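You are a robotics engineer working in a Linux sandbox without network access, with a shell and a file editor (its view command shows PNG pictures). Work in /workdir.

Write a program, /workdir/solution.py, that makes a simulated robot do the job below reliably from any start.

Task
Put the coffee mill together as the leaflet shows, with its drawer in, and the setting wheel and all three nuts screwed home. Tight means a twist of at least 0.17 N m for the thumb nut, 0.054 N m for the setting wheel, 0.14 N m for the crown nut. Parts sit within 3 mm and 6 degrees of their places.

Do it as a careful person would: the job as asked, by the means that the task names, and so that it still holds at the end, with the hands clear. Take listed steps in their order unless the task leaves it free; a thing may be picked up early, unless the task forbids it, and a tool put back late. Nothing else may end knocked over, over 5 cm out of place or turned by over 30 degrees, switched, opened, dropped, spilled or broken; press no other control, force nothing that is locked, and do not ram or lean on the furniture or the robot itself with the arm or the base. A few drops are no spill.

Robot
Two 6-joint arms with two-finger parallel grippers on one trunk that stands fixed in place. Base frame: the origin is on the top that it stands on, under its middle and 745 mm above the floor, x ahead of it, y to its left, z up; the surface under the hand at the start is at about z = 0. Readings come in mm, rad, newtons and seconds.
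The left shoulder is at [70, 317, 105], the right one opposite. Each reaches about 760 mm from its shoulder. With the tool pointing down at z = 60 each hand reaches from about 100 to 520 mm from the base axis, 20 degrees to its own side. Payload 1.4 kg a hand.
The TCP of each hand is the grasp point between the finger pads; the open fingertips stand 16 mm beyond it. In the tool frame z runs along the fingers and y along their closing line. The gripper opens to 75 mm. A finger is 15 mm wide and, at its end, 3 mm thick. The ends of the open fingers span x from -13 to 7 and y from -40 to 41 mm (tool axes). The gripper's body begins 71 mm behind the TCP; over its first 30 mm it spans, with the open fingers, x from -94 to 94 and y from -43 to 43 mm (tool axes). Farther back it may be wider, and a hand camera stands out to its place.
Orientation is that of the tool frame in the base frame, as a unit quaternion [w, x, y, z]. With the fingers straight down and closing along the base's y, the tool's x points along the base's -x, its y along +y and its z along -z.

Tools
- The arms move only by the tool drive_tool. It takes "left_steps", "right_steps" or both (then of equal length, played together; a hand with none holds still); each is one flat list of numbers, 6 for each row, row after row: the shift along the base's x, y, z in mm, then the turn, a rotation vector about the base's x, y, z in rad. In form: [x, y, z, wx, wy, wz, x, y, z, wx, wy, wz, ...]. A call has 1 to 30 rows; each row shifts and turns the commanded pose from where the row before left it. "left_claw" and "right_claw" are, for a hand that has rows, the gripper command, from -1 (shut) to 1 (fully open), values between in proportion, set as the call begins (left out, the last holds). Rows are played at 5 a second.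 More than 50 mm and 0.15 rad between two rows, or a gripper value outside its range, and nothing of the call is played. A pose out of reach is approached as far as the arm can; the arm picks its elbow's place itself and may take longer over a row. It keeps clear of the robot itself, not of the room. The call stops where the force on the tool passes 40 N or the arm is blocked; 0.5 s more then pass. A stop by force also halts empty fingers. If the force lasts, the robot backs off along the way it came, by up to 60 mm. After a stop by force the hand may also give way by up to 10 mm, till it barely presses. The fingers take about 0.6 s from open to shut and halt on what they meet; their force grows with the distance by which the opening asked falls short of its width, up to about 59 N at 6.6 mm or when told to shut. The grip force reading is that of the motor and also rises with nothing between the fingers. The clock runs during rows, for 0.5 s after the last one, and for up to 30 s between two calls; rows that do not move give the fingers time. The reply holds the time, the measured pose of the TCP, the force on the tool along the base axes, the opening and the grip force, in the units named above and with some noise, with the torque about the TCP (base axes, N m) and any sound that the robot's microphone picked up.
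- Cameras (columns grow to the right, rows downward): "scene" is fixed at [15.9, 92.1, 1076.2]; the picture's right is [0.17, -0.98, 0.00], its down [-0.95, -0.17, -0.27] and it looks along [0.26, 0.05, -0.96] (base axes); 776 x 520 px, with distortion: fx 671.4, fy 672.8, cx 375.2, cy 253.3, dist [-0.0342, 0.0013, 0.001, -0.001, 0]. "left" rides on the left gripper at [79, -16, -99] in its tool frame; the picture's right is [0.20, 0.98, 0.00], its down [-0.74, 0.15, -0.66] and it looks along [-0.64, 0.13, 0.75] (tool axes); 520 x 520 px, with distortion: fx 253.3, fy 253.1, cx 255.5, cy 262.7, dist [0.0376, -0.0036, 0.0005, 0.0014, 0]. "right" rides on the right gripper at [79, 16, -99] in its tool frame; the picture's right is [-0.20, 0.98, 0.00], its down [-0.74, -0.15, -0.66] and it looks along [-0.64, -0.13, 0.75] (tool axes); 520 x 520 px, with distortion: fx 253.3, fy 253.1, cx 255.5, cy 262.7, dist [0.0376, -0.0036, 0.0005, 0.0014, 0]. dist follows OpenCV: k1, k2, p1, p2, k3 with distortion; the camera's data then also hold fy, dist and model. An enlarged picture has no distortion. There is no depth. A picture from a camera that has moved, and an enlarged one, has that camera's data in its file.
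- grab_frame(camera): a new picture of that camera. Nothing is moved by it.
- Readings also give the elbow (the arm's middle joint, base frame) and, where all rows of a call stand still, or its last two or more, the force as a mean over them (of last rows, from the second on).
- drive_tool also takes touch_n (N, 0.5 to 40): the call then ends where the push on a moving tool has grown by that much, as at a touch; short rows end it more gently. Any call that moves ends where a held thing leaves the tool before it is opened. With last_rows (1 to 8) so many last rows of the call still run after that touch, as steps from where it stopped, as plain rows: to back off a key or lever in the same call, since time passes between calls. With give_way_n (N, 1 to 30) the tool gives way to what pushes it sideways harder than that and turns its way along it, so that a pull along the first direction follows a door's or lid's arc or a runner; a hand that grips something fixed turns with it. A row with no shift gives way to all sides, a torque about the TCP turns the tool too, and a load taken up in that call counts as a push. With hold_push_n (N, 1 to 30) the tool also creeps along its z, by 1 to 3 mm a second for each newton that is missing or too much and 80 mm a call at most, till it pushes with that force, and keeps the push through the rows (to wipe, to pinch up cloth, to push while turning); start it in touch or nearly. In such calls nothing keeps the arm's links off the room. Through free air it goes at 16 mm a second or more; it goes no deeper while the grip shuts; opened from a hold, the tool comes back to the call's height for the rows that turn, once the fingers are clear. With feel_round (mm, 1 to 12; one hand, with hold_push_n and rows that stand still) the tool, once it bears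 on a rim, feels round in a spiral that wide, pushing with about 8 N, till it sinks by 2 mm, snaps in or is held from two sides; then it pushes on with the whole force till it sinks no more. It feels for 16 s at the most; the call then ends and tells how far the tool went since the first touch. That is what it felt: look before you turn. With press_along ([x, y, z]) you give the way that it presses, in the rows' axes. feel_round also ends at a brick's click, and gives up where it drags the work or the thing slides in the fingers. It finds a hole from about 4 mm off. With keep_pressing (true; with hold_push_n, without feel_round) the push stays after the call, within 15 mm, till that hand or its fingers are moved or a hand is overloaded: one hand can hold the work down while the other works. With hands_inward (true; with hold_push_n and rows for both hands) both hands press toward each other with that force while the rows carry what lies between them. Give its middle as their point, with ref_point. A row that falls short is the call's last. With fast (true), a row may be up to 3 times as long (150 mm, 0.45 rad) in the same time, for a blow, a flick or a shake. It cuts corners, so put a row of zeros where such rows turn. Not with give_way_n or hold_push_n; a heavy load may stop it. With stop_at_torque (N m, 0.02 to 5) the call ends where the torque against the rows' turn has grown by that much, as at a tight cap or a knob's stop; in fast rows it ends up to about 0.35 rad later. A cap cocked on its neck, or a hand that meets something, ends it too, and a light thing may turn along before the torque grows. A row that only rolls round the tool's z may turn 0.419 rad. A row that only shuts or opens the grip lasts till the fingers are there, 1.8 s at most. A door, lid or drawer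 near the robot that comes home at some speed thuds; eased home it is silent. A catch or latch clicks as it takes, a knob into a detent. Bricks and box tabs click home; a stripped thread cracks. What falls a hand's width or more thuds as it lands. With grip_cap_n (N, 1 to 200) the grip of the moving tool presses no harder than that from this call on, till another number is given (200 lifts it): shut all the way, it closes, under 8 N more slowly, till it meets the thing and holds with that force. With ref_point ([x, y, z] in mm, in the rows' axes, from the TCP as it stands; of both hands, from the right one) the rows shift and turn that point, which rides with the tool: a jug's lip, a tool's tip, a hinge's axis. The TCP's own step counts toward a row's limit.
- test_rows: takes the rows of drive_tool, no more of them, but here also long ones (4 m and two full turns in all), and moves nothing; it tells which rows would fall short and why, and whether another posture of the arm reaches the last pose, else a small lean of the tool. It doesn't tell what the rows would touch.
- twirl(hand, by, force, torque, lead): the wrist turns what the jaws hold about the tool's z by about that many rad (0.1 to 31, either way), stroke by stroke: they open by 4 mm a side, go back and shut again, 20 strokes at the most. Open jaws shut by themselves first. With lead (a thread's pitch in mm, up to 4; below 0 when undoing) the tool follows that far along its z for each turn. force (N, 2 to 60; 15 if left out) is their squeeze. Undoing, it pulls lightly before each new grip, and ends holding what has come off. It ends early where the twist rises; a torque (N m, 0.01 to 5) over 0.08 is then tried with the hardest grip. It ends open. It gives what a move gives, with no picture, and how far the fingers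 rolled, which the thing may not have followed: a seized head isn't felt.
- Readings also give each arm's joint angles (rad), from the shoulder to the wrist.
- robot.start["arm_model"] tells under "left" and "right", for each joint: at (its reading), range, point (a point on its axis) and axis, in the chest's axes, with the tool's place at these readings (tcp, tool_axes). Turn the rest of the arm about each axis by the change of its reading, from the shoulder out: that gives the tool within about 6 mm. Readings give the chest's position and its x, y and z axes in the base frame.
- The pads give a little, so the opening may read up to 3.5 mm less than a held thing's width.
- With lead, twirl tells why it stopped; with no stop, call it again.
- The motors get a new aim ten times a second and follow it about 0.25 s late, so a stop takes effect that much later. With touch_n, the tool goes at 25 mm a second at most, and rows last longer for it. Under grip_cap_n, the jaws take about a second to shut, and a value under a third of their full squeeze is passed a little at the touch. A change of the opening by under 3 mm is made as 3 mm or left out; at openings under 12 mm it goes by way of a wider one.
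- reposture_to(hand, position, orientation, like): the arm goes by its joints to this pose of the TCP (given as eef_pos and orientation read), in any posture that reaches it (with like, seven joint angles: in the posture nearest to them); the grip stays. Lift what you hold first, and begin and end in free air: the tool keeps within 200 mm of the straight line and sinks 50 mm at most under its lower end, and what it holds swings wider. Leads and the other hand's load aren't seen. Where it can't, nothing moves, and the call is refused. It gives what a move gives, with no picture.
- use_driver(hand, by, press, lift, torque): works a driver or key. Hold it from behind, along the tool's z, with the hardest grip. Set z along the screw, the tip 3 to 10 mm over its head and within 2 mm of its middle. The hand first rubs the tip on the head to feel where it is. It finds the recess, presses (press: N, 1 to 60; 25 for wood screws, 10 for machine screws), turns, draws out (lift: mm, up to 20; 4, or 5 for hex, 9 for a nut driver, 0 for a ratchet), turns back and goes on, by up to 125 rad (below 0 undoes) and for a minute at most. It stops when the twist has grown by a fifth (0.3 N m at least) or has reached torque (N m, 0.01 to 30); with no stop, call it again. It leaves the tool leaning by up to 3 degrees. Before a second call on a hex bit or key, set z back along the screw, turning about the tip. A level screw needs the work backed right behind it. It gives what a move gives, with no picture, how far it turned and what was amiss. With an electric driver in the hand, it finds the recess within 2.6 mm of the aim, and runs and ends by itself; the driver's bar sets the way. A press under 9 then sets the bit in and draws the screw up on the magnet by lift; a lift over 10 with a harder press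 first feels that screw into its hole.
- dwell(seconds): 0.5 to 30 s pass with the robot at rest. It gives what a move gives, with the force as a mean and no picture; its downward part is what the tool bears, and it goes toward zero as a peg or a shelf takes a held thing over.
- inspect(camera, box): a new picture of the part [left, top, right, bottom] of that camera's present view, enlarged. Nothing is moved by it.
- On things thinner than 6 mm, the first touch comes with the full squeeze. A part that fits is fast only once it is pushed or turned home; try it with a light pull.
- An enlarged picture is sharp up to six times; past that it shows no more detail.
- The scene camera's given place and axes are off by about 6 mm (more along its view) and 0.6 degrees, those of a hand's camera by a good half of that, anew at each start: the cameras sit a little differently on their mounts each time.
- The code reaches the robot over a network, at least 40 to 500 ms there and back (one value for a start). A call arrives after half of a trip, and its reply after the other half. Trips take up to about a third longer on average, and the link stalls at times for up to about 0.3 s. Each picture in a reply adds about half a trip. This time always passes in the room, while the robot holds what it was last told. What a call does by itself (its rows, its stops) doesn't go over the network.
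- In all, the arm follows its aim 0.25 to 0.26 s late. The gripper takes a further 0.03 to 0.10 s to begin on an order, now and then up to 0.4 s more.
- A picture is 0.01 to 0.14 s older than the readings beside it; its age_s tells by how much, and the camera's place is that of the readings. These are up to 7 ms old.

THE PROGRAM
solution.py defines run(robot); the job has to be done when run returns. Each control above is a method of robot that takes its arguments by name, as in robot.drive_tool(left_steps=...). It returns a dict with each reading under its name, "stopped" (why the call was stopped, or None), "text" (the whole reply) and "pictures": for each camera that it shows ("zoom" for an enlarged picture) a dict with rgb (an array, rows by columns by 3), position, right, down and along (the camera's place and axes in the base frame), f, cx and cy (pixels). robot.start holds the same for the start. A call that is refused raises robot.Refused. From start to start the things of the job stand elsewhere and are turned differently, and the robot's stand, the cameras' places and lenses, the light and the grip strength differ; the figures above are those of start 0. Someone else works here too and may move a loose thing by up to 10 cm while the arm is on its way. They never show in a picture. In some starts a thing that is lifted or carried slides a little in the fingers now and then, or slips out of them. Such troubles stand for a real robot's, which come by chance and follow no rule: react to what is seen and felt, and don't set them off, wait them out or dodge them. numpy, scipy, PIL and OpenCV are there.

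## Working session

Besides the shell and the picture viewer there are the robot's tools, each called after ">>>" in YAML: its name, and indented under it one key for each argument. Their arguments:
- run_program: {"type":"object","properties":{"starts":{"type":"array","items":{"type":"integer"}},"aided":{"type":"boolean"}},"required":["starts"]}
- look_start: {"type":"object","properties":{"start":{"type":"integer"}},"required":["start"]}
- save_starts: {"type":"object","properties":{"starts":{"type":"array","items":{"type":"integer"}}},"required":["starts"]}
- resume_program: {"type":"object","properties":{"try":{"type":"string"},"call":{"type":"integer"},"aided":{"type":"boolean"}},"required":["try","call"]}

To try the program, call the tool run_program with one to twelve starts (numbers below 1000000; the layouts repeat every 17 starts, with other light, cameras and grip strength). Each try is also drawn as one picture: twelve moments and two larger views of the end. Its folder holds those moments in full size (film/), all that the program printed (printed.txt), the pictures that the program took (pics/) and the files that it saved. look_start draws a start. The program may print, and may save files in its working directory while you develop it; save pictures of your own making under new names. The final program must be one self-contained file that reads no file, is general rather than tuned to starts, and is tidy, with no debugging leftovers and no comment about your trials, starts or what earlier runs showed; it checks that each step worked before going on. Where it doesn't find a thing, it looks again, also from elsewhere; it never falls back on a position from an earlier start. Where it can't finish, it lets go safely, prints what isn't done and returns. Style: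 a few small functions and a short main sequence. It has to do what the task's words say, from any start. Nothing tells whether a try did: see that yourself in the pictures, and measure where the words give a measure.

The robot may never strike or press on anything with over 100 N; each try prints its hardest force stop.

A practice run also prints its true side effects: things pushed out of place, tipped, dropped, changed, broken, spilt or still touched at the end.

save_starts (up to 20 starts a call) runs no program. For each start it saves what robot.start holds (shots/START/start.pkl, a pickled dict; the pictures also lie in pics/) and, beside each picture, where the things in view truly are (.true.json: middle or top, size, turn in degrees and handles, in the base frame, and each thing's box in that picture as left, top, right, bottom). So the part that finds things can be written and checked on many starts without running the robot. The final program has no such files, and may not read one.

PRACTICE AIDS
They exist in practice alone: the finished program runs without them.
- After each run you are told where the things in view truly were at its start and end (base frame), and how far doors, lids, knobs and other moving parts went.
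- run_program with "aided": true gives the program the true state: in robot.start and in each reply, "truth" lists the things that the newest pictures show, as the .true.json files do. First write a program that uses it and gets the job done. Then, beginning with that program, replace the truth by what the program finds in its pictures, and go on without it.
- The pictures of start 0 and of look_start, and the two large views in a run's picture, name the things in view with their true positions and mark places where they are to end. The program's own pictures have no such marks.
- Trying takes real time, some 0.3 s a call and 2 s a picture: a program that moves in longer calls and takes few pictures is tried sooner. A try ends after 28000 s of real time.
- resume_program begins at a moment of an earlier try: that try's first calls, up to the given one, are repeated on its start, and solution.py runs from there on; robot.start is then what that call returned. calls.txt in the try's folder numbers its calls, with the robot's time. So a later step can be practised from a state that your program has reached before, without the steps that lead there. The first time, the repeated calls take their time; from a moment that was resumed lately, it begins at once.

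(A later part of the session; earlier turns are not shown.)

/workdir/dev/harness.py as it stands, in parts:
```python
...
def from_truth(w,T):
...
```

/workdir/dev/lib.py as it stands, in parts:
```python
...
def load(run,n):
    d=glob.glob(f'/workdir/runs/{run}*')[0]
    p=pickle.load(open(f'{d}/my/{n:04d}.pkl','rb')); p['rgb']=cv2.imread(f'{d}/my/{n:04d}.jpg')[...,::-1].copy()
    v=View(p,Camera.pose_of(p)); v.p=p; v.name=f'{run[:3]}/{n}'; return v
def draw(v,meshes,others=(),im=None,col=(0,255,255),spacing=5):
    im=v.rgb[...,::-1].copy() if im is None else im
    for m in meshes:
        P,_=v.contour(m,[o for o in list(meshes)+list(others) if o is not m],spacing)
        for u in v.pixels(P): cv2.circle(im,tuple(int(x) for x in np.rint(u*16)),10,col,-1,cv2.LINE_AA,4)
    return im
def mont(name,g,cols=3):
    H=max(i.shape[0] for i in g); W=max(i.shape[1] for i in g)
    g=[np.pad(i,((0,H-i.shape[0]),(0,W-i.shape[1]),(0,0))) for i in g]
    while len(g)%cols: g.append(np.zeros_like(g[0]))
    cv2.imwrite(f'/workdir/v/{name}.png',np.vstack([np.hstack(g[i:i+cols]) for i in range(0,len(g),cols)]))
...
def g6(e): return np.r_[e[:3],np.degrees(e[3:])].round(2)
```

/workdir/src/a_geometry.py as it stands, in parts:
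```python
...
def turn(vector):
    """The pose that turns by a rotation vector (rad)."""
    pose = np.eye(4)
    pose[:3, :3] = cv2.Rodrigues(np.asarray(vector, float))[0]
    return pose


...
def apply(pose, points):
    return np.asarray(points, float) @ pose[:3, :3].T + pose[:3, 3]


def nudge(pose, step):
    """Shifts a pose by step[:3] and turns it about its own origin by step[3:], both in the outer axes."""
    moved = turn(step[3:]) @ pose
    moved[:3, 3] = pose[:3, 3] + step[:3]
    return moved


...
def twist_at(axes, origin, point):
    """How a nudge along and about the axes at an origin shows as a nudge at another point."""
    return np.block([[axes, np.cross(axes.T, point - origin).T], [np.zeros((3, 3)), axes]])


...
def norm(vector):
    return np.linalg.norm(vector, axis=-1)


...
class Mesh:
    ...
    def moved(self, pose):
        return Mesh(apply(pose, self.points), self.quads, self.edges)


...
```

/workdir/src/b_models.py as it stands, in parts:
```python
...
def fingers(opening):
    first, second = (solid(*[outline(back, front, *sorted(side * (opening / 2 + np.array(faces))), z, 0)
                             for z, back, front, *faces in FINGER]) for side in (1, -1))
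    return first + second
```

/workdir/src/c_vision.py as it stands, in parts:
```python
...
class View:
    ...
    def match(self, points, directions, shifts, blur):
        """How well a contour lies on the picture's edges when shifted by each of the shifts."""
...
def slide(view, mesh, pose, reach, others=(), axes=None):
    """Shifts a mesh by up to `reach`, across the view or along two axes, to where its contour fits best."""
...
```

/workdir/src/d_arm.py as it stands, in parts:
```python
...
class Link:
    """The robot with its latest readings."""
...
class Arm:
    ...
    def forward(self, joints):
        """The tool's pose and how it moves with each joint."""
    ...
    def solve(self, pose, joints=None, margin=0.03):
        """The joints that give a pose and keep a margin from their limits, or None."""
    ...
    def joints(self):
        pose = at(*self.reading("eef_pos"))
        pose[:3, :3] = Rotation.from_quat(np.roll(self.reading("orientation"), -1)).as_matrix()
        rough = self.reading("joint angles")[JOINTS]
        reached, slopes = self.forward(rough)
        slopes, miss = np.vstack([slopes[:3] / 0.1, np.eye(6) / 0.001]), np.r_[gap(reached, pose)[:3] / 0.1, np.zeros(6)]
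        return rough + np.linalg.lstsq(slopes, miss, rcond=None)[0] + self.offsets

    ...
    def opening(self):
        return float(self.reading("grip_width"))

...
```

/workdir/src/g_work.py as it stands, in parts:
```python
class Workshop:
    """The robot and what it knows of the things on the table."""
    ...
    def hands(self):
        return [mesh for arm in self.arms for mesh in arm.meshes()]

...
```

```bash
cd /workdir/dev; cat > cal1.py <<'E'
from harness import *
import re
fit=lib._fit if hasattr(lib,'_fit') else __import__('harness')._fit
out={}
for st in (2,13,5):
    run=f'011_start{st}'; T,start=pickle.load(open(f'../runs/{run}/start.pkl','rb'))
    class R: pass
    R.start=start; w=Workshop(R); from_truth(w,T)
    LAY={0:[('drawer',-62,-102,8,0),('seat',72,-58,16,90),('ring',4,75,8,0),('spindle',80,80,22,0),('pillar',-98,80,8,0),('pillar',-52,80,8,0)],
         1:[('hopper',65,80,8,0),('bridge',-25,50,16,90),('washer',-25,-85,16,0),('crank',-88,-31.5,16,90),('nut',35,-100,8,0),('nut',90,-100,8,0),('wheel',30,-35,8,0),('crown',90,-35,8,0)]}
    D=[]
    for l in open(f'../runs/{run}/out.txt'):
        m=re.match(r'\[(\d+) t=\d+\] ([VF]) (\w+) ?(\d?)',l)
        if not m: continue
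        n,kind,side,k=int(m[1]),m[2],m[3],m[4]; v=load(run,n); w.link.readings=v.p['read']; i=side=='right'; a=w.arms[i]
        q=a.joints(); tool=a.pose()
        if kind=='F':
            mesh=fingers(a.opening()); r=fit([v],mesh,slide(v,mesh,tool,7),[5,5,5,1,1,1],[PALM.moved(tool)],(16,8,4,3)); lm=None
        else:
            if k=='0': mesh,pose,lm=w.box.mesh,w.box.pose,0
            else:
                mesh=MESHES['board']; pose=w.boards[i].pose; lm=1+i
                for nm,x,y,z,yaw in LAY[i]:
                    if nm!='drawer': mesh=mesh+MESHES[nm].moved(at(x,y,z,yaw))
            o=w.hands(); r=fit([v],mesh,slide(v,mesh,pose,40,o),[15,15,15,5,5,5],o,(18,10,5,3,3))
        D.append((n,int(i),lm,q,v.pose,r))
    print(st,np.sort([d[-1].support for d in D])[:20])
    out[st]=(start,[w.box.pose]+[b.pose for b in w.boards],D)
pickle.dump(out,open('cal1.pkl','wb'))
E
time OPENBLAS_NUM_THREADS=1 python3 cal1.py
cat > cal2.py <<'E'
from lib import *
from scipy.optimize import least_squares
data=pickle.load(open('cal1.pkl','rb'))
def loads(a,q):
    pose=np.eye(4);A=[];P=[]
    for axis,point,angle in zip(a.axes,a.points,q-a.rest):
        A.append(pose[:3,:3]@axis);P.append(apply(pose,point)); s=turn(axis*angle); s[:3,3]=point-s[:3,:3]@point; pose=pose@s
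    T=pose@a.tool; A=np.array(A);P=np.array(P)
    masses=[(1.0,(P[1]+P[2])/2,1),(1.0,(P[2]+P[3])/2,2),(.45,P[3]*.5+P[4]*.5,3),(.4,P[4],4),(.7,apply(T,[-40,0,-90]),5)]
    return np.array([sum(m*9.8*np.cross(c-P[j],[0,0,-1])@A[j]/1000 for m,c,k in masses if k>=j) for j in range(6)])
MODES={'offset':[], 'flex':['flex'],'flex+back':['flex','back'],'flex+scale':['flex','scale'],'flex+ecc':['flex','scale','quad'],'links':['flex','links']}
if __name__=='__main__':
 for st,(start,LM,D) in data.items():
  class R: pass
  R.start=start; L=Link(R)
  for i,side in enumerate(('left','right')):
    a=Arm(L,side); d=[x for x in D if x[1]==i and x[-1].support>.62]; tau=np.array([loads(a,x[3]) for x in d]); qm=np.mean([x[3] for x in d],0)
    pre=[inv(a.forward(x[3])[0])@x[4] for x in d]
    for name,M in MODES.items():
        def res(x,raw=False):
            r=[];E=[]
            for k,(n,_,lm,q,bel,f) in enumerate(d):
                dq=x[:6]+x[18:24]*tau[k]*('flex' in M)+x[24:30]*np.sign(tau[k])*('back' in M)+x[24:30]*(q-qm)*('scale' in M)+x[30:36]*(q-qm)**2*('quad' in M)
                T,J=a.forward(q+dq); eye=T@pre[k]@nudge(np.eye(4),x[6:12]); seen=eye@inv(bel)@f.pose
                if 'links' in M: seen=nudge(seen,np.r_[0,0,x[30]*100,0,0,0]); seen=turn([x[31],x[32],0])@seen
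                cov=np.linalg.inv(f.firmness)+np.diag(np.r_[[.15]*3,[.001]*3]**2)
                if lm is None: e=gap(seen,T)
                else:
                    o=x[12:15] if lm==0 else x[15:18]; tgt=nudge(LM[lm],np.r_[o[0],o[1],0,0,0,o[2]]); e=gap(seen,tgt); J=twist_at(np.eye(3),T[:3,3],seen[:3,3])@J; cov=cov+J@J.T*np.radians(.1)**2
                    E.append(gap(T,tgt@inv(seen)@T))
                r.append(np.linalg.solve(np.linalg.cholesky(cov),e))
            r=np.array(r)
            if raw: return r,np.array(E)
            return np.r_[r.ravel(),x/np.r_[[.05]*6,3,3,5,[.006]*3,[10,10,.05]*2,[.02]*6,[.02]*6,[.02]*6]]
        o=least_squares(res,np.zeros(36),x_scale='jac',loss='soft_l1',f_scale=2,max_nfev=8); x=o.x; r,E=res(x,True); mad=1.48*np.median(abs(E),0)
        print(st,side,f'{name:10s} chi {np.median(norm(r)):.1f} err',g6(mad),'lm',x[12:14],x[15:17],'flex',np.degrees(x[19:23]),'x',np.degrees(x[24:30]) if len(M)>1 and 'links' not in M else x[30:33]*[100,57,57])
E
time OPENBLAS_NUM_THREADS=1 python3 cal2.py
```

```text
2 [0. 0. 0. 0. 0. 0. 0. 0. 0. 0. 0. 0. 0. 0. 0. 0. 0. 0. 0. 0.]
13 [0. 0. 0. 0. 0. 0. 0. 0. 0. 0. 0. 0. 0. 0. 0. 0. 0. 0. 0. 0.]
5 [0. 0. 0. 0. 0. 0. 0. 0. 0. 0. 0. 0. 0. 0. 0. 0. 0. 0. 0. 0.]
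2 left offset     chi 3.8 err [4.96 2.21 8.66 1.03 0.79 0.18] lm [-8.34  0.24] [-7.07 -3.27] flex [0. 0. 0. 0.] x [0. 0. 0.]
2 left flex       chi 3.6 err [4.   2.52 6.98 1.08 0.52 0.42] lm [-6.    1.49] [-4.91 -4.58] flex [ 0.11  0.09 -0.04 -3.09] x [0. 0. 0.]
2 left flex+back  chi 3.5 err [4.48 2.82 6.3  1.06 0.61 0.44] lm [-5.89  1.95] [-5.15 -4.4 ] flex [ 0.11  0.06 -0.13 -2.86] x [ 0.   -0.33  0.36 -0.02 -0.13  0.03]
2 left flex+scale chi 3.1 err [3.5  3.22 5.85 1.17 0.49 0.43] lm [-2.84  1.7 ] [-2.54 -5.4 ] flex [-0.03  0.1  -0.04 -0.6 ] x [-0.39 -0.05 -0.9   0.51  1.48 -0.31]
2 left flex+ecc   chi 2.6 err [3.37 2.87 6.03 1.16 0.42 0.41] lm [-3.12  1.31] [-1.89 -4.97] flex [ 0.08  0.14 -0.61 -0.41] x [-0.39  0.01 -0.07 -0.06  1.13 -0.51]
2 left links      chi 2.8 err [3.43 2.06 7.17 1.12 0.47 0.44] lm [-5.31  2.67] [-1.25 -3.03] flex [ 0.06  0.06 -0.32 -3.33] x [ 1.07 -0.07  0.1 ]
2 right offset     chi 1.7 err [4.02 4.49 3.73 0.8  0.8  0.64] lm [-0.11  0.95] [ 0.73 -0.  ] flex [0. 0. 0. 0.] x [0. 0. 0.]
2 right flex       chi 1.6 err [4.13 4.28 3.55 0.91 0.66 0.63] lm [0.71 1.74] [0.72 0.12] flex [-0.01  0.24  0.43 -0.17] x [0. 0. 0.]
2 right flex+back  chi 1.7 err [3.54 4.2  3.79 0.86 0.65 0.63] lm [-0.12  0.93] [-0.68 -0.98] flex [ 0.02  0.24  0.65 -0.63] x [ 0.   -0.04 -0.17 -0.07  0.13  0.11]
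2 right flex+scale chi 1.6 err [3.93 3.98 4.06 0.91 0.68 0.6 ] lm [-1.21 -0.55] [-1.3  -2.58] flex [ 0.02  0.33  0.39 -0.13] x [ 0.54 -0.22 -0.55 -0.23  0.08  0.14]
2 right flex+ecc   chi 1.6 err [3.88 3.79 4.15 0.86 0.67 0.64] lm [-1.25 -0.26] [-1.45 -2.38] flex [ 0.03  0.32  0.5  -0.12] x [ 0.47 -0.22 -0.51 -0.19  0.13  0.15]
2 right links      chi 1.6 err [3.93 4.06 3.57 0.94 0.71 0.6 ] lm [0.85 1.85] [0.91 0.3 ] flex [-0.01  0.23  0.46 -0.2 ] x [ 0.04 -0.06 -0.06]
13 left offset     chi 1.7 err [3.36 1.51 2.88 0.6  0.37 0.39] lm [ 4.07 -4.25] [ 8.84 -3.5 ] flex [0. 0. 0. 0.] x [0. 0. 0.]
13 left flex       chi 1.5 err [3.45 1.41 3.58 0.62 0.26 0.4 ] lm [ 2.79 -3.8 ] [ 5.82 -1.14] flex [ 0.13 -0.02  0.69  0.1 ] x [0. 0. 0.]
13 left flex+back  chi 1.7 err [3.51 1.39 3.58 0.56 0.28 0.38] lm [ 3.27 -3.62] [ 5.66 -1.62] flex [ 0.14 -0.06  0.82 -0.18] x [-0.   -0.29  0.14 -0.3   0.11  0.01]
13 left flex+scale chi 1.4 err [2.77 1.33 3.71 0.59 0.25 0.26] lm [ 1.69 -3.15] [ 5.27 -0.48] flex [ 0.14 -0.16  0.7   0.01] x [ 0.22  0.39  0.37 -0.34 -0.05  0.22]
13 left flex+ecc   chi 1.4 err [2.78 1.36 3.61 0.56 0.28 0.24] lm [ 1.77 -3.21] [ 5.06 -0.57] flex [ 0.14 -0.17  0.69  0.02] x [ 0.2   0.38  0.3  -0.46 -0.04  0.27]
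13 left links      chi 1.4 err [3.54 1.41 4.   0.58 0.31 0.4 ] lm [ 2.4  -3.88] [ 5.46 -1.29] flex [ 0.14 -0.02  0.64  0.28] x [ 0.02 -0.19 -0.1 ]
13 right offset     chi 1.8 err [1.83 2.4  3.73 0.7  0.39 0.21] lm [11.88 -1.02] [19.82 -0.9 ] flex [0. 0. 0. 0.] x [0. 0. 0.]
13 right flex       chi 2.9 err [3.83 1.77 3.4  0.68 0.81 0.2 ] lm [ 8.93 -0.38] [17.75 -3.07] flex [ 0.02 -0.07 -0.95  0.92] x [0. 0. 0.]
13 right flex+back  chi 2.3 err [3.09 1.76 3.17 0.64 0.49 0.19] lm [ 8.89 -0.59] [18.41 -3.28] flex [ 0.   -0.04 -0.38 -0.16] x [-0.   -0.13 -0.21 -1.11  0.22 -0.03]
13 right flex+scale chi 2.7 err [2.29 2.03 2.84 0.6  0.84 0.29] lm [ 6.77 -2.09] [18.53 -1.02] flex [-0.   -0.07 -1.06  0.28] x [ 0.98  1.19  1.07 -1.03  0.3   0.46]
13 right flex+ecc   chi 2.9 err [2.59 1.11 3.48 0.73 0.75 0.34] lm [ 6.25 -1.36] [18.05  0.2 ] flex [-0.   -0.06 -0.96  0.25] x [ 1.08  1.16  1.16 -1.12  0.13  0.61]
13 right links      chi 3.8 err [3.66 1.63 3.03 0.71 0.85 0.2 ] lm [6.33 0.49] [13.65 -4.37] flex [ 0.02 -0.06 -1.44  2.74] x [ 0.19 -0.11 -0.01]
5 left offset     chi 4.0 err [2.78 3.28 4.88 1.16 0.62 0.22] lm [-5.41 -0.23] [-8.49 -3.04] flex [0. 0. 0. 0.] x [0. 0. 0.]
5 left flex       chi 3.7 err [2.57 3.42 4.14 1.2  0.91 0.31] lm [-3.14 -0.43] [-5.31 -4.47] flex [-0.05 -0.16  0.48 -3.44] x [0. 0. 0.]
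5 left flex+back  chi 4.6 err [3.13 3.6  3.31 1.37 0.91 0.6 ] lm [-6.5  -2.52] [-6.73 -6.76] flex [ 0.03  0.02  0.21 -0.07] x [ 0.   -0.02  0.18  0.56 -0.41 -0.15]
5 left flex+scale chi 4.0 err [2.44 4.12 3.35 0.95 0.9  0.49] lm [-5.44 -0.34] [-6.76 -4.08] flex [-0.18 -0.08  0.18 -0.05] x [ 0.29 -0.09 -1.5   0.74  1.55  0.34]
5 left flex+ecc   chi 4.0 err [2.76 4.43 3.32 1.11 0.62 0.27] lm [-4.53 -0.62] [-2.29 -5.1 ] flex [-0.04  0.03  0.84 -1.55] x [ 0.08 -1.2  -1.24  2.03  1.47 -0.18]
5 left links      chi 3.4 err [2.41 3.35 4.32 1.2  0.83 0.31] lm [-4.   -1.06] [-5.31 -4.95] flex [-0.02 -0.07  0.49 -3.31] x [ 1.2  -0.    0.04]
5 right offset     chi 2.2 err [2.37 2.91 4.08 0.59 0.33 0.58] lm [-9.77  1.33] [-12.56  -0.97] flex [0. 0. 0. 0.] x [0. 0. 0.]
5 right flex       chi 2.1 err [2.13 2.99 3.57 0.53 0.31 0.6 ] lm [-10.54  -0.17] [-14.06  -2.99] flex [0.02 0.11 0.35 1.98] x [0. 0. 0.]
5 right flex+back  chi 2.0 err [2.2  2.89 3.63 0.55 0.26 0.57] lm [-10.46  -0.77] [-14.25  -3.39] flex [0.04 0.22 0.37 2.02] x [-0.   -0.08  0.01  0.2  -0.07 -0.01]
5 right flex+scale chi 2.4 err [2.06 3.67 4.4  0.81 0.3  0.61] lm [-9.89  1.93] [-13.07  -0.94] flex [0.02 0.08 0.69 0.56] x [ 0.11 -0.01  0.3   0.77 -0.83  0.14]
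5 right flex+ecc   chi 2.4 err [2.09 3.81 4.21 0.82 0.29 0.63] lm [-9.99  2.23] [-13.13  -0.87] flex [0.02 0.08 0.75 0.57] x [ 0.16  0.07  0.41  0.9  -0.82  0.15]
5 right links      chi 1.9 err [2.21 2.75 3.23 0.56 0.3  0.62] lm [-10.66  -0.85] [-14.61  -3.68] flex [0.04 0.23 0.3  1.89] x [-0.43  0.04 -0.05]
real	0m12.744s
user	0m12.018s
sys	0m0.582s

real	1m5.433s
user	1m4.661s
sys	0m0.047s
```

```bash
cd /workdir/dev; cat > t.py <<'E'
from lib import *
data=pickle.load(open('cal1.pkl','rb'))
start,LM,D=data[2]; print([(d[0],d[2],round(float(d[-1].support),2)) for d in D])
g=[]
for d in D[:15]:
    v=load('011_start2',d[0]); im=draw(v,[(MESHES['box'] if d[2]==0 else MESHES['board']).moved(d[-1].pose)]) if d[2] is not None else v.rgb[...,::-1]
    g.append(cv2.resize(im,(300,300)))
mont('a',g,5)
E
python3 t.py
```

```text
[(5, 1, 0.0), (6, None, 0.77), (8, 0, 0.0), (9, None, 0.84), (11, 1, 0.0), (12, None, 0.82), (14, 0, 0.0), (15, None, 0.81), (17, 1, 0.69), (19, 0, 0.0), (21, 1, 0.0), (23, 0, 0.92), (25, 1, 0.0), (27, 0, 0.0), (29, 1, 0.7), (31, 0, 0.93), (33, 1, 0.0), (35, 0, 0.0), (37, 1, 0.86), (39, 0, 0.0), (41, 1, 0.0), (43, 0, 0.0), (45, 1, 0.0), (47, 0, 0.0), (49, 1, 0.97), (51, 0, 0.0), (53, 1, 0.77), (55, 0, 0.0), (57, 1, 0.0), (59, 0, 0.76), (61, 1, 0.0), (63, 0, 0.0), (65, 1, 0.78), (67, 0, 0.83), (69, 1, 0.0), (71, 0, 0.0), (73, 1, 0.0), (75, 0, 0.14), (78, 2, 0.0), (79, None, 0.83), (81, 0, 0.59), (82, None, 0.84), (84, 2, 0.0), (85, None, 0.83), (87, 0, 0.85), (88, None, 0.87), (90, 2, 0.92), (92, 0, 0.0), (94, 2, 0.81), (96, 0, 0.87), (98, 2, 0.0), (100, 0, 0.0), (102, 2, 0.0), (104, 0, 0.0), (106, 2, 0.9), (108, 0, 0.86), (110, 2, 0.94), (112, 0, 0.75), (114, 2, 0.0), (116, 0, 0.89), (118, 2, 0.0), (120, 0, 0.0), (122, 2, 0.84), (124, 0, 0.83), (126,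 2, 0.0), (128, 0, 0.84), (130, 2, 0.89), (132, 0, 0.0), (134, 2, 0.0), (136, 0, 0.86), (138, 2, 0.0), (140, 0, 0.0), (142, 2, 0.95), (144, 0, 0.87), (146, 2, 0.21), (148, 0, 0.88)]
```

View /workdir/v/a.png

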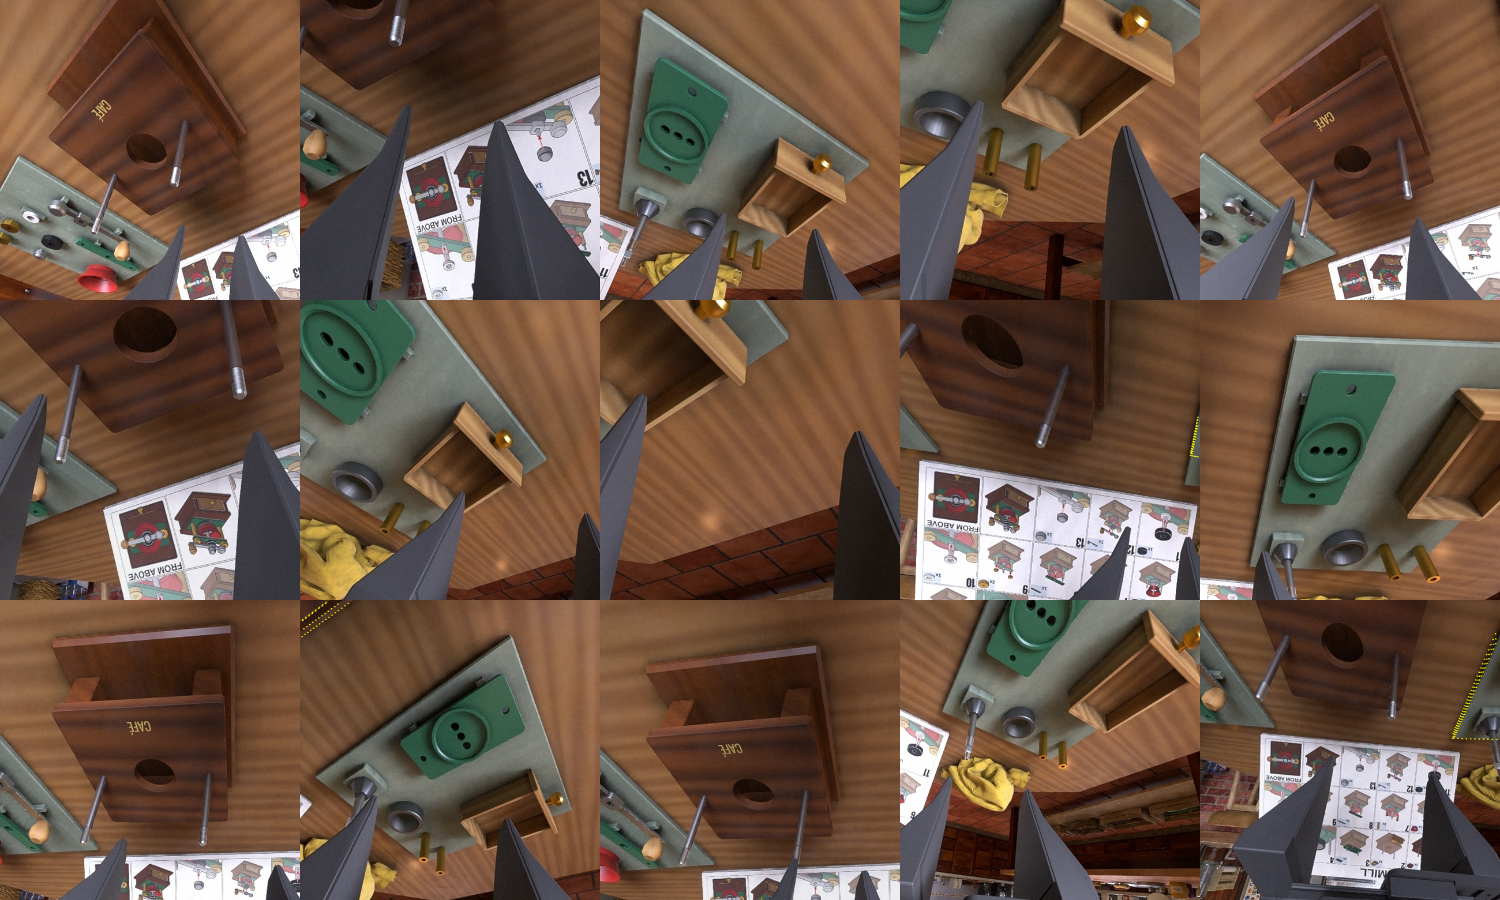

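```bash
cd /workdir/dev; sed -i "s/if k=='0': mesh/if k=='1': mesh/" cal1.py; export OPENBLAS_NUM_THREADS=1; python3 cal1.py; sed -i "s/^MODES=.*/MODES={'offset':[], 'flex':['flex'],'flex+back':['flex','back'],'flex+scale':['flex','scale'],'flex+ecc':['flex','scale','quad']}/" cal2.py; time python3 cal2.py
```

```text
2 [0.68 0.68 0.69 0.72 0.72 0.73 0.74 0.76 0.77 0.77 0.77 0.78 0.78 0.78 0.78 0.78 0.79 0.79 0.79 0.79]
13 [0.54 0.66 0.67 0.71 0.72 0.72 0.73 0.73 0.74 0.74 0.74 0.74 0.74 0.74 0.75 0.76 0.76 0.76 0.77 0.77]
5 [0.51 0.58 0.72 0.72 0.73 0.74 0.75 0.75 0.75 0.75 0.75 0.77 0.77 0.77 0.77 0.78 0.78 0.78 0.78 0.79]
2 left offset     chi 4.2 err [0.93 1.07 0.96 0.81 0.37 0.06] lm [-0.73 -1.59] [-0.84 -0.76] flex [0. 0. 0. 0.] x [0. 0. 0.]
2 left flex       chi 4.1 err [0.67 1.41 1.06 0.78 0.34 0.06] lm [-1.11 -1.38] [-1.08 -0.77] flex [0.07 0.02 0.34 0.04] x [0. 0. 0.]
2 left flex+back  chi 4.1 err [0.72 1.37 1.06 0.78 0.34 0.07] lm [-1.26 -1.31] [-1.22 -0.82] flex [ 0.08  0.01  0.35 -0.07] x [-0.   -0.3   0.07  0.13  0.04  0.02]
2 left flex+scale chi 4.1 err [0.6  1.3  1.2  0.78 0.32 0.07] lm [-1.6  -1.47] [-1.64 -0.72] flex [-0.03  0.02  0.38 -0.02] x [0.13 0.97 0.29 0.24 0.02 0.08]
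2 left flex+ecc   chi 4.2 err [0.62 1.29 1.11 0.77 0.33 0.07] lm [-1.59 -1.3 ] [-1.7  -0.58] flex [-0.02  0.02  0.4   0.02] x [ 0.13  0.95  0.34  0.21 -0.01  0.09]
2 right offset     chi 2.6 err [0.73 0.92 1.4  0.31 0.33 0.11] lm [ 3.82 -0.21] [ 4.75 -0.08] flex [0. 0. 0. 0.] x [0. 0. 0.]
2 right flex       chi 2.5 err [0.58 0.82 1.52 0.3  0.29 0.09] lm [ 3.21 -1.29] [ 3.75 -0.66] flex [ 0.02 -0.16  0.42  1.59] x [0. 0. 0.]
2 right flex+back  chi 2.6 err [0.6  0.82 1.51 0.29 0.27 0.09] lm [ 3.4  -1.43] [ 3.76 -0.8 ] flex [ 0.02 -0.17  0.45  1.26] x [ 0.    0.03  0.1  -0.03  0.06  0.  ]
2 right flex+scale chi 2.5 err [0.74 0.59 1.34 0.34 0.34 0.12] lm [ 0.59 -1.1 ] [2.53 0.  ] flex [ 0.08 -0.02  0.6   0.07] x [ 0.13 -0.59 -0.51 -0.23 -0.8   0.07]
2 right flex+ecc   chi 2.3 err [0.67 0.68 1.28 0.31 0.23 0.1 ] lm [ 1.86 -1.55] [ 3.27 -1.49] flex [0.   0.   0.15 0.42] x [ 0.33  0.19 -0.44 -0.24  0.27 -0.  ]
13 left offset     chi 2.3 err [0.51 0.72 0.95 0.21 0.25 0.08] lm [10.35 -2.83] [11.02 -1.49] flex [0. 0. 0. 0.] x [0. 0. 0.]
13 left flex       chi 2.2 err [0.5  0.56 1.01 0.18 0.26 0.07] lm [ 9.51 -2.17] [ 9.86 -1.34] flex [0.04 0.   0.12 0.76] x [0. 0. 0.]
13 left flex+back  chi 1.9 err [0.51 0.58 0.9  0.14 0.25 0.09] lm [ 9.7  -2.56] [10.53 -1.69] flex [ 0.02  0.06  0.55 -0.32] x [ 0.   -0.13 -0.29 -1.08  0.15  0.05]
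13 left flex+scale chi 2.1 err [0.75 0.48 0.95 0.23 0.23 0.08] lm [ 8.98 -2.19] [ 9.54 -1.29] flex [-0.01 -0.01 -0.24 -0.22] x [ 0.06  0.41  0.13 -0.85 -0.52  0.01]
13 left flex+ecc   chi 2.0 err [0.7  0.62 0.97 0.21 0.23 0.09] lm [ 8.91 -2.13] [ 9.55 -1.16] flex [-0.01 -0.01 -0.28 -0.25] x [ 0.08  0.44  0.15 -1.24 -0.47  0.01]
13 right offset     chi 4.2 err [0.93 1.03 0.93 0.48 0.47 0.18] lm [13.44 -3.26] [14.31 -1.59] flex [0. 0. 0. 0.] x [0. 0. 0.]
13 right flex       chi 6.9 err [1.52 1.51 0.93 0.38 0.79 0.16] lm [10.47 -3.87] [10.45 -1.28] flex [ 0.04 -0.07 -0.98  5.21] x [0. 0. 0.]
13 right flex+back  chi 4.6 err [1.73 0.97 1.14 0.61 0.46 0.19] lm [13.94 -2.84] [12.8  -2.82] flex [ 0.1  -0.03 -0.4   1.62] x [-0.   -0.33 -0.16 -1.09  0.09  0.03]
13 right flex+scale chi 4.6 err [1.6  0.93 0.7  0.54 0.54 0.33] lm [10.41 -3.18] [ 9.7  -3.78] flex [-0.06 -0.02 -1.14  2.62] x [ 0.77  1.53  0.22 -1.83 -0.16  0.31]
13 right flex+ecc   chi 4.6 err [1.46 0.93 0.82 0.45 0.59 0.3 ] lm [ 9.75 -3.  ] [ 9.73 -3.72] flex [-0.05 -0.02 -1.13  2.35] x [ 0.85  1.65  0.2  -1.82 -0.18  0.31]
5 left offset     chi 4.2 err [0.52 0.85 1.36 0.81 0.37 0.12] lm [-4.29 -4.95] [-5.11 -4.64] flex [0. 0. 0. 0.] x [0. 0. 0.]
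5 left flex       chi 4.0 err [0.8  0.98 1.48 0.77 0.39 0.17] lm [-3.71 -5.17] [-4.33 -4.5 ] flex [ 0.    0.02  0.55 -1.98] x [0. 0. 0.]
5 left flex+back  chi 4.0 err [0.78 0.9  1.53 0.8  0.44 0.1 ] lm [-3.78 -5.24] [-4.38 -4.73] flex [ 0.01  0.01  0.41 -2.07] x [-0.   -0.    0.07  0.58  0.09 -0.08]
5 left flex+scale chi 4.2 err [0.85 1.22 1.52 0.83 0.36 0.14] lm [-3.14 -5.4 ] [-3.92 -4.36] flex [ 0.    0.02  0.78 -4.1 ] x [-0.03 -0.06 -0.15  0.92 -1.08 -0.13]
5 left flex+ecc   chi 4.8 err [1.63 1.87 1.33 0.73 0.42 0.17] lm [-0.72 -3.49] [-2.78 -2.37] flex [ 0.03  0.03  0.54 -5.33] x [-0.29 -0.45 -0.09  0.12 -0.6  -0.42]
5 right offset     chi 2.6 err [0.81 0.86 1.57 0.31 0.13 0.1 ] lm [-7.03 -3.28] [-10.56  -4.18] flex [0. 0. 0. 0.] x [0. 0. 0.]
5 right flex       chi 2.7 err [0.69 0.8  1.47 0.4  0.17 0.13] lm [-7.53 -3.72] [-10.22  -4.78] flex [ 0.01  0.02  1.42 -0.29] x [0. 0. 0.]
5 right flex+back  chi 3.5 err [0.88 1.45 1.57 0.4  0.12 0.1 ] lm [-6.36 -2.  ] [-8.59 -3.45] flex [ 0.    0.01  0.95 -0.72] x [ 0.    0.14  0.06  1.16 -0.09 -0.02]
5 right flex+scale chi 3.5 err [0.72 1.38 1.73 0.41 0.22 0.09] lm [-5.74 -1.62] [-7.52 -2.05] flex [0.03 0.04 1.54 0.53] x [-0.25 -0.42 -0.33  1.16  0.72 -0.27]
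5 right flex+ecc   chi 2.7 err [0.47 0.96 1.72 0.31 0.19 0.17] lm [-7.36 -3.25] [-10.    -3.61] flex [0.02 0.03 1.43 0.81] x [ 0.03 -0.09 -0.28  0.91  0.18 -0.31]
real	1m55.015s
user	1m54.065s
sys	0m0.053s
```

```bash
cd /workdir/dev; cat > cal3.py <<'E'
from cal2 import *
def prep(st,i):
    start,LM,D=data[st]
    class R: pass
    R.start=start; a=Arm(Link(R),('left','right')[i]); d=[x for x in D if x[1]==i and x[-1].support>.62]
    pre=[inv(a.forward(x[3])[0])@x[4] for x in d]; off=np.zeros(6); mount=np.eye(4); LM=[l.copy() for l in LM]
    for it in range(4):
        rows=[]
        for k,(n,_,lm,q,bel,f) in enumerate(d):
            T,J=a.forward(q+off); eye=T@pre[k]@mount; seen=eye@inv(bel)@f.pose; p=seen[:3,3]
            cov=np.linalg.inv(f.firmness)+np.diag(np.r_[[.15]*3,[.001]*3]**2); J=twist_at(np.eye(3),T[:3,3],p)@J*(lm is not None)
            W=np.linalg.inv(np.linalg.cholesky(cov+J@J.T*np.radians(.1)**2)); e=gap(seen,T if lm is None else LM[lm])
            rows.append(dict(n=n,lm=lm,e=e,W=W,J=J,M=twist_at(eye[:3,:3],eye[:3,3],p),q=q,tau=loads(a,q),T=T,eye=eye,p=p,back=twist_at(np.eye(3),p,T[:3,3])))
        x,_=solve(rows,['q','mount','lm'],np.r_[off,gap(np.eye(4),mount),np.zeros(6)])
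        off=off+x[:6]; mount=mount@nudge(np.eye(4),x[6:12])
        for l,o in ((0,x[12:15]),(1+i,x[15:18])): LM[l]=nudge(LM[l],np.r_[o[0],o[1],0,0,0,o[2]])
    return rows,off,mount,LM
I=np.eye(6)
def lmf(r,cols): return np.hstack([-I[:,cols]*(r['lm']==0),-I[:,cols]*(r['lm'] in (1,2))])
F={'q':(lambda r:r['J'],[.05]*6),'mount':(lambda r:r['M'],[3,3,5,.006,.006,.006]),'lm':(lambda r:lmf(r,[0,1,5]),[30,30,.2]*2),
 'lmz':(lambda r:lmf(r,[2,3,4]),[5,.03,.03]*2),'flex':(lambda r:r['J']*r['tau'],[.01]*6),'back':(lambda r:r['J']*np.sign(r['tau']),[.01]*6),
 'f':(lambda r:np.r_[r['eye'][:3,2]*((r['p']-r['eye'][:3,3])@r['eye'][:3,2]),0,0,0][:,None],[.02]),
 'scale':(lambda r:r['J']*(r['q']-[0,.3,1.5,1.2,1.57,0]),[.02]*6),
 'size':(lambda r:np.r_[r['p']-r['eye'][:3,3],0,0,0][:,None]*[r['lm']==0,r['lm'] in(1,2)],[.02]*2)}
def solve(rows,names,state=None):
    A=np.array([r['W']@np.hstack([F[n][0](r) for n in names]) for r in rows]); b=np.array([r['W']@r['e'] for r in rows]); sig=np.concatenate([F[n][1] for n in names])
    s=np.zeros(len(sig)); 
    if state is not None: s[:len(state)]=state
    t=np.ones(len(rows))
    for _ in range(8):
        Aw=(A*t[:,None,None]).reshape(-1,len(sig)); x=np.linalg.solve(Aw.T@A.reshape(-1,len(sig))+np.diag(sig**-2),Aw.T@b.ravel()-s/sig**2); m=norm(b-A@x); t=1/(1+(m/4)**2)
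    for r,k in zip(rows,b-A@x): r['res']=r['back']@np.linalg.solve(r['W'],k)
    return x,m
if __name__=='__main__':
  for st in data:
    for i in (0,1):
        rows,off,mount,LM=prep(st,i); state=np.r_[off,gap(np.eye(4),mount)]; print(st,i,np.degrees(off),g6(state[6:]))
        for extra in ([],['lmz'],['lmz','f'],['lmz','size'],['lmz','f','flex'],['lmz','f','scale']):
            x,m=solve(rows,['q','mount','lm']+extra,state); E=np.array([r['res'] for r in rows if r['lm'] is not None])
            lm=LM[0][:2,3]+x[12:14]-data[st][1][0][:2,3]
            print(f'   {"+".join(extra):14s} chi {np.median(m):.1f}',g6(1.48*np.median(abs(E),0)),lm,(x[18:24]*([1,57,57]*2) if extra else ''),x[24:]*57)
E
time python3 cal3.py
```

```text
2 0 [ 2.17 -0.1   0.04  0.37  1.1   2.62] [ 2.61 -1.05 -5.41 -0.24 -0.39  0.41]
                  chi 4.3 [0.73 0.73 1.01 0.74 0.38 0.08] [-3.98 -9.07]  []
   lmz            chi 1.3 [0.48 0.42 0.46 0.08 0.09 0.06] [-6.08 -5.82] [-1.23  0.12  1.37 -1.23  0.24  1.17] []
   lmz+f          chi 1.2 [0.4  0.26 0.39 0.09 0.09 0.06] [-6.21 -4.97] [-1.67  0.1   1.35 -1.53  0.25  1.13] [-0.39]
   lmz+size       chi 1.3 [0.47 0.33 0.59 0.1  0.09 0.06] [-6.22 -4.29] [-0.67  0.1   1.34 -0.26  0.27  1.13] [-0.19 -0.29]
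   lmz+f+flex     chi 1.1 [0.33 0.25 0.32 0.09 0.1  0.06] [-6.54 -5.12] [-4.54  0.1   1.38 -4.39  0.24  1.12] [-0.39  0.    0.05  0.09  0.31  0.15 -0.  ]
   lmz+f+scale    chi 1.1 [0.31 0.22 0.37 0.09 0.1  0.06] [-6.83 -5.37] [-3.03  0.1   1.37 -2.88  0.24  1.14] [-0.42  0.02  0.28 -0.01 -0.54 -0.07  0.  ]
2 1 [ 0.04  0.31 -0.33 -0.19  1.67  0.39] [ 0.51 -2.65  1.2  -0.7   0.23 -0.55]
                  chi 2.6 [0.8  0.73 1.56 0.34 0.2  0.1 ] [ 9.25 -3.24]  []
   lmz            chi 1.3 [0.44 0.36 0.41 0.11 0.12 0.06] [ 9.96 -4.21] [-0.79  0.14  1.   -2.67  0.18  0.95] []
   lmz+f          chi 1.2 [0.32 0.33 0.4  0.11 0.12 0.06] [11.62 -5.58] [-0.84  0.16  1.   -2.85  0.19  0.94] [-0.13]
   lmz+size       chi 1.2 [0.4  0.31 0.43 0.11 0.12 0.06] [10.28 -5.63] [-0.16  0.16  1.   -2.49  0.19  0.94] [-0.15 -0.07]
   lmz+f+flex     chi 1.0 [0.32 0.27 0.43 0.06 0.1  0.06] [ 4.02 -2.47] [-2.68  0.05  1.03 -4.17  0.14  0.97] [-0.09  0.    0.04  0.01  0.26  0.47 -0.  ]
   lmz+f+scale    chi 1.0 [0.34 0.27 0.45 0.06 0.08 0.05] [ 5.2  -2.94] [-1.83  0.07  1.02 -3.46  0.12  1.  ] [-0.13 -0.01  0.22 -0.03 -0.17 -0.19 -0.04]
13 0 [ 0.1  -0.18 -0.25 -2.12  0.13  0.66] [ 0.74  2.3   0.45 -0.2  -0.17  0.3 ]
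                  chi 2.3 [0.46 0.69 0.95 0.21 0.17 0.09] [ 9.54 -3.14]  []
   lmz            chi 1.3 [0.4  0.44 0.64 0.12 0.17 0.07] [10.93 -1.2 ] [-1.93 -0.06  0.7  -2.27 -0.04  0.54] []
   lmz+f          chi 1.4 [0.39 0.43 0.61 0.12 0.17 0.07] [10.81 -0.78] [-1.98 -0.08  0.69 -2.45 -0.03  0.52] [-0.11]
   lmz+size       chi 1.3 [0.41 0.39 0.56 0.11 0.16 0.07] [10.89 -1.49] [-2.06 -0.05  0.74 -3.03 -0.04  0.58] [-0.    0.18]
   lmz+f+flex     chi 1.2 [0.22 0.36 0.49 0.12 0.13 0.07] [ 6.98 -2.97] [-4.76  0.02  0.78 -4.51 -0.02  0.53] [-0.08  0.    0.05  0.06  0.32  0.49  0.  ]
   lmz+f+scale    chi 1.2 [0.3  0.37 0.47 0.15 0.14 0.06] [ 6.36 -3.24] [-2.85  0.02  0.8  -2.56 -0.02  0.58] [-0.09 -0.05  0.23 -0.06 -0.66 -0.38 -0.02]
13 1 [ 1.91 -0.12 -0.41 -3.16  2.54  1.71] [-0.11 -0.04 -6.27  0.07  0.68 -0.21]
                  chi 2.6 [0.68 0.52 0.91 0.48 0.35 0.14] [11.38  4.11]  []
   lmz            chi 1.4 [0.52 0.49 0.35 0.2  0.12 0.1 ] [9.08 2.99] [-4.41 -0.14  1.14 -3.53 -0.05  1.16] []
   lmz+f          chi 1.4 [0.51 0.39 0.32 0.2  0.12 0.1 ] [8.34 3.51] [-4.4  -0.13  1.13 -3.59 -0.06  1.14] [-0.14]
   lmz+size       chi 1.3 [0.49 0.32 0.39 0.2  0.12 0.1 ] [7.81 2.11] [-2.57 -0.12  1.14 -3.02 -0.04  1.13] [-0.31 -0.04]
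   lmz+f+flex     chi 1.2 [0.37 0.34 0.33 0.15 0.1  0.1 ] [6.92 4.36] [-6.86 -0.2   1.22 -5.73 -0.04  1.17] [-0.06  0.    0.05  0.03  0.28  0.68 -0.  ]
   lmz+f+scale    chi 1.2 [0.35 0.35 0.28 0.14 0.11 0.07] [6.84 4.26] [-5.64 -0.2   1.21 -4.48 -0.04  1.22] [-0.05  0.02  0.33 -0.03 -0.41 -0.45 -0.03]
5 0 [ 1.77  0.01  0.24  1.59 -2.    2.6 ] [ 0.13 -2.44  5.18 -0.51 -0.37  0.36]
                  chi 4.0 [0.61 0.71 1.48 0.76 0.39 0.1 ] [ -9.3  -13.99]  []
   lmz            chi 1.6 [0.52 0.51 0.43 0.15 0.11 0.13] [-12.96 -15.74] [-0.52 -0.18  1.1  -1.    0.02  0.95] []
   lmz+f          chi 1.5 [0.4  0.46 0.49 0.15 0.11 0.13] [-13.4  -15.81] [-0.81 -0.2   1.09 -1.23  0.02  0.92] [-0.21]
   lmz+size       chi 1.6 [0.48 0.48 0.46 0.15 0.11 0.13] [-13.07 -15.55] [-0.32 -0.19  1.1  -0.92  0.02  0.94] [-0.04 -0.01]
   lmz+f+flex     chi 1.5 [0.33 0.5  0.35 0.11 0.12 0.12] [-14.05 -16.31] [-3.91 -0.19  1.14 -4.33  0.    0.94] [-0.21  0.    0.06  0.02  0.33  0.26 -0.  ]
   lmz+f+scale    chi 1.5 [0.32 0.47 0.38 0.12 0.15 0.08] [-14.26 -16.5 ] [-2.4  -0.19  1.11 -2.79  0.    0.93] [-0.33  0.07  0.32 -0.14 -0.41  0.06 -0.08]
5 1 [-0.4   0.29  0.39  3.19  0.51  2.13] [-2.06 -0.98  1.81 -0.03 -0.05 -0.23]
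                  chi 2.4 [0.91 0.58 1.5  0.3  0.14 0.1 ] [-5.09 -3.89]  []
   lmz            chi 1.2 [0.37 0.38 0.52 0.1  0.11 0.05] [-10.03  -1.7 ] [3.24 0.27 0.76 1.09 0.26 0.74] []
   lmz+f          chi 1.2 [0.31 0.36 0.55 0.1  0.1  0.05] [-11.69  -1.39] [3.17 0.27 0.76 0.88 0.26 0.74] [-0.15]
   lmz+size       chi 1.2 [0.35 0.32 0.54 0.1  0.11 0.06] [-7.31 -3.17] [3.14 0.28 0.75 1.59 0.28 0.72] [ 0.02 -0.15]
   lmz+f+flex     chi 1.1 [0.34 0.27 0.51 0.08 0.09 0.05] [-17.71   1.13] [ 1.41  0.15  0.77 -0.11  0.22  0.73] [-0.04  0.    0.03  0.06  0.31  0.76  0.  ]
   lmz+f+scale    chi 1.0 [0.34 0.3  0.5  0.06 0.07 0.06] [-16.2    0.17] [2.45 0.16 0.76 0.83 0.19 0.77] [-0.08  0.04  0.19 -0.05 -0.27 -0.4  -0.03]
real	0m1.576s
user	0m1.518s
sys	0m0.119s
```

```bash
cd /workdir/dev; cat > t.py <<'E'
from cal3 import *
def B(r): return twist_at(np.eye(3),np.array([60,300*np.sign(r['T'][1,3]*0+r['side']),0]),r['p'])*(r['lm'] is not None)
F['base']=(lambda r:B(r)[:,2:5],[5,.03,.03])
F['bflex']=(lambda r:B(r)[:,3:5]*np.array([-(r['T'][1,3]-300*r['side']),r['T'][0,3]-60-250])/250,[.01,.01])
F['g']=(lambda r:r['J'][:,1:5]*r['tau'][1:5],[.01]*4)
for st in data:
    for i in (0,1):
        rows,off,mount,LM=prep(st,i); state=np.r_[off,gap(np.eye(4),mount)]
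        for r in rows: r['side']=1-2*i
        for extra in (['base'],['base','bflex'],['base','g']):
            x,m=solve(rows,['q','mount','lm']+extra,state); E=np.array([r['res'] for r in rows if r['lm'] is not None])
            lm=LM[0][:2,3]+x[12:14]-data[st][1][0][:2,3]
            print(st,i,f'{"+".join(extra):11s} chi {np.median(m):.2f}',g6(1.48*np.median(abs(E),0)),lm,x[18:21]*[1,57,57],x[21:]*57,np.degrees(off+x[:6]))
E
python3 t.py
```

```text
2 0 base        chi 1.31 [0.43 0.44 0.38 0.1  0.17 0.06] [-6.16 -5.87] [-4.08 -0.16 -1.35] [] [ 1.74  1.02 -0.71  1.04  1.37  2.86]
2 0 base+bflex  chi 1.31 [0.44 0.45 0.36 0.1  0.17 0.06] [-5.83 -5.42] [-3.62 -0.17 -1.17] [0.2  0.15] [ 1.62  0.77 -0.55  0.98  1.36  2.86]
2 0 base+g      chi 1.23 [0.36 0.34 0.41 0.09 0.18 0.05] [-6.58 -5.96] [-2.42 -0.17 -1.36] [0.05 0.22 0.13 0.59] [ 1.79  0.72 -1.41  0.68  1.36  2.86]
2 1 base        chi 1.27 [0.43 0.37 0.46 0.12 0.12 0.06] [10.77 -4.6 ] [-1.99 -0.16 -0.99] [] [-0.86  0.67 -0.53  0.05  0.98  0.62]
2 1 base+bflex  chi 1.13 [0.33 0.4  0.42 0.11 0.07 0.07] [ 7.78 -3.05] [-1.23 -0.22 -0.79] [0.15 0.4 ] [-0.58  0.31 -0.25 -0.09  0.91  0.59]
2 1 base+g      chi 1.02 [0.37 0.27 0.48 0.1  0.1  0.06] [ 4.52 -2.21] [-1.06 -0.1  -1.  ] [0.04 0.06 0.21 0.62] [-0.13  0.39 -0.56 -0.19  1.    0.63]
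13 0 base        chi 1.39 [0.44 0.44 0.57 0.13 0.11 0.07] [11.41 -0.79] [-1.3   0.05 -0.72] [] [-0.17  0.24 -0.32 -2.06 -0.12  0.86]
13 0 base+bflex  chi 1.41 [0.33 0.54 0.53 0.13 0.17 0.07] [10.52 -1.43] [-0.22  0.08 -0.61] [0.07 0.27] [-0.1  -0.01  0.04 -2.29 -0.16  0.83]
13 0 base+g      chi 1.31 [0.24 0.41 0.44 0.14 0.15 0.06] [ 8.13 -2.55] [-0.03 -0.03 -0.74] [0.04 0.14 0.07 0.67] [ 0.27 -0.07 -0.69 -2.3  -0.1   0.84]
13 1 base        chi 1.45 [0.46 0.46 0.32 0.16 0.13 0.1 ] [9.59 2.81] [-1.54  0.08 -1.09] [] [ 1.69  0.59 -0.4  -3.12  2.33  1.85]
13 1 base+bflex  chi 1.42 [0.43 0.36 0.3  0.16 0.1  0.1 ] [9.53 3.14] [-0.69  0.14 -0.81] [0.31 0.18] [ 1.8   0.15 -0.11 -3.26  2.38  1.88]
13 1 base+g      chi 1.35 [0.35 0.39 0.28 0.17 0.11 0.09] [8.07 3.88] [ 0.55  0.11 -1.1 ] [0.05 0.04 0.3  0.68] [ 1.99  0.18  0.03 -3.66  2.35  1.87]
5 0 base        chi 1.54 [0.5  0.49 0.38 0.18 0.18 0.13] [-13.07 -15.37] [-3.95  0.05 -1.15] [] [ 2.04  0.62 -0.22  2.   -2.03  2.74]
5 0 base+bflex  chi 1.51 [0.56 0.5  0.33 0.15 0.18 0.13] [-12.96 -15.17] [-3.39  0.04 -1.  ] [0.16 0.17] [ 1.99  0.39 -0.03  1.89 -2.04  2.74]
5 0 base+g      chi 1.51 [0.37 0.46 0.36 0.14 0.18 0.11] [-13.67 -15.63] [-1.09  0.04 -1.18] [0.07 0.11 0.29 0.53] [ 2.15  0.14  0.03  1.26 -2.03  2.74]
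5 1 base        chi 1.27 [0.36 0.41 0.51 0.11 0.11 0.05] [-10.26  -1.6 ] [-4.25 -0.29 -0.76] [] [-0.68  0.55 -0.43  3.96 -0.05  2.36]
5 1 base+bflex  chi 1.25 [0.34 0.39 0.45 0.09 0.08 0.06] [-12.36  -0.46] [-3.75 -0.27 -0.56] [0.18 0.24] [-0.44  0.22 -0.21  3.86 -0.06  2.36]
5 1 base+g      chi 1.06 [0.27 0.33 0.43 0.07 0.07 0.05] [-16.36   0.83] [-3.38 -0.21 -0.73] [0.03 0.11 0.24 0.81] [ 0.03  0.28 -0.77  3.72 -0.01  2.34]
```

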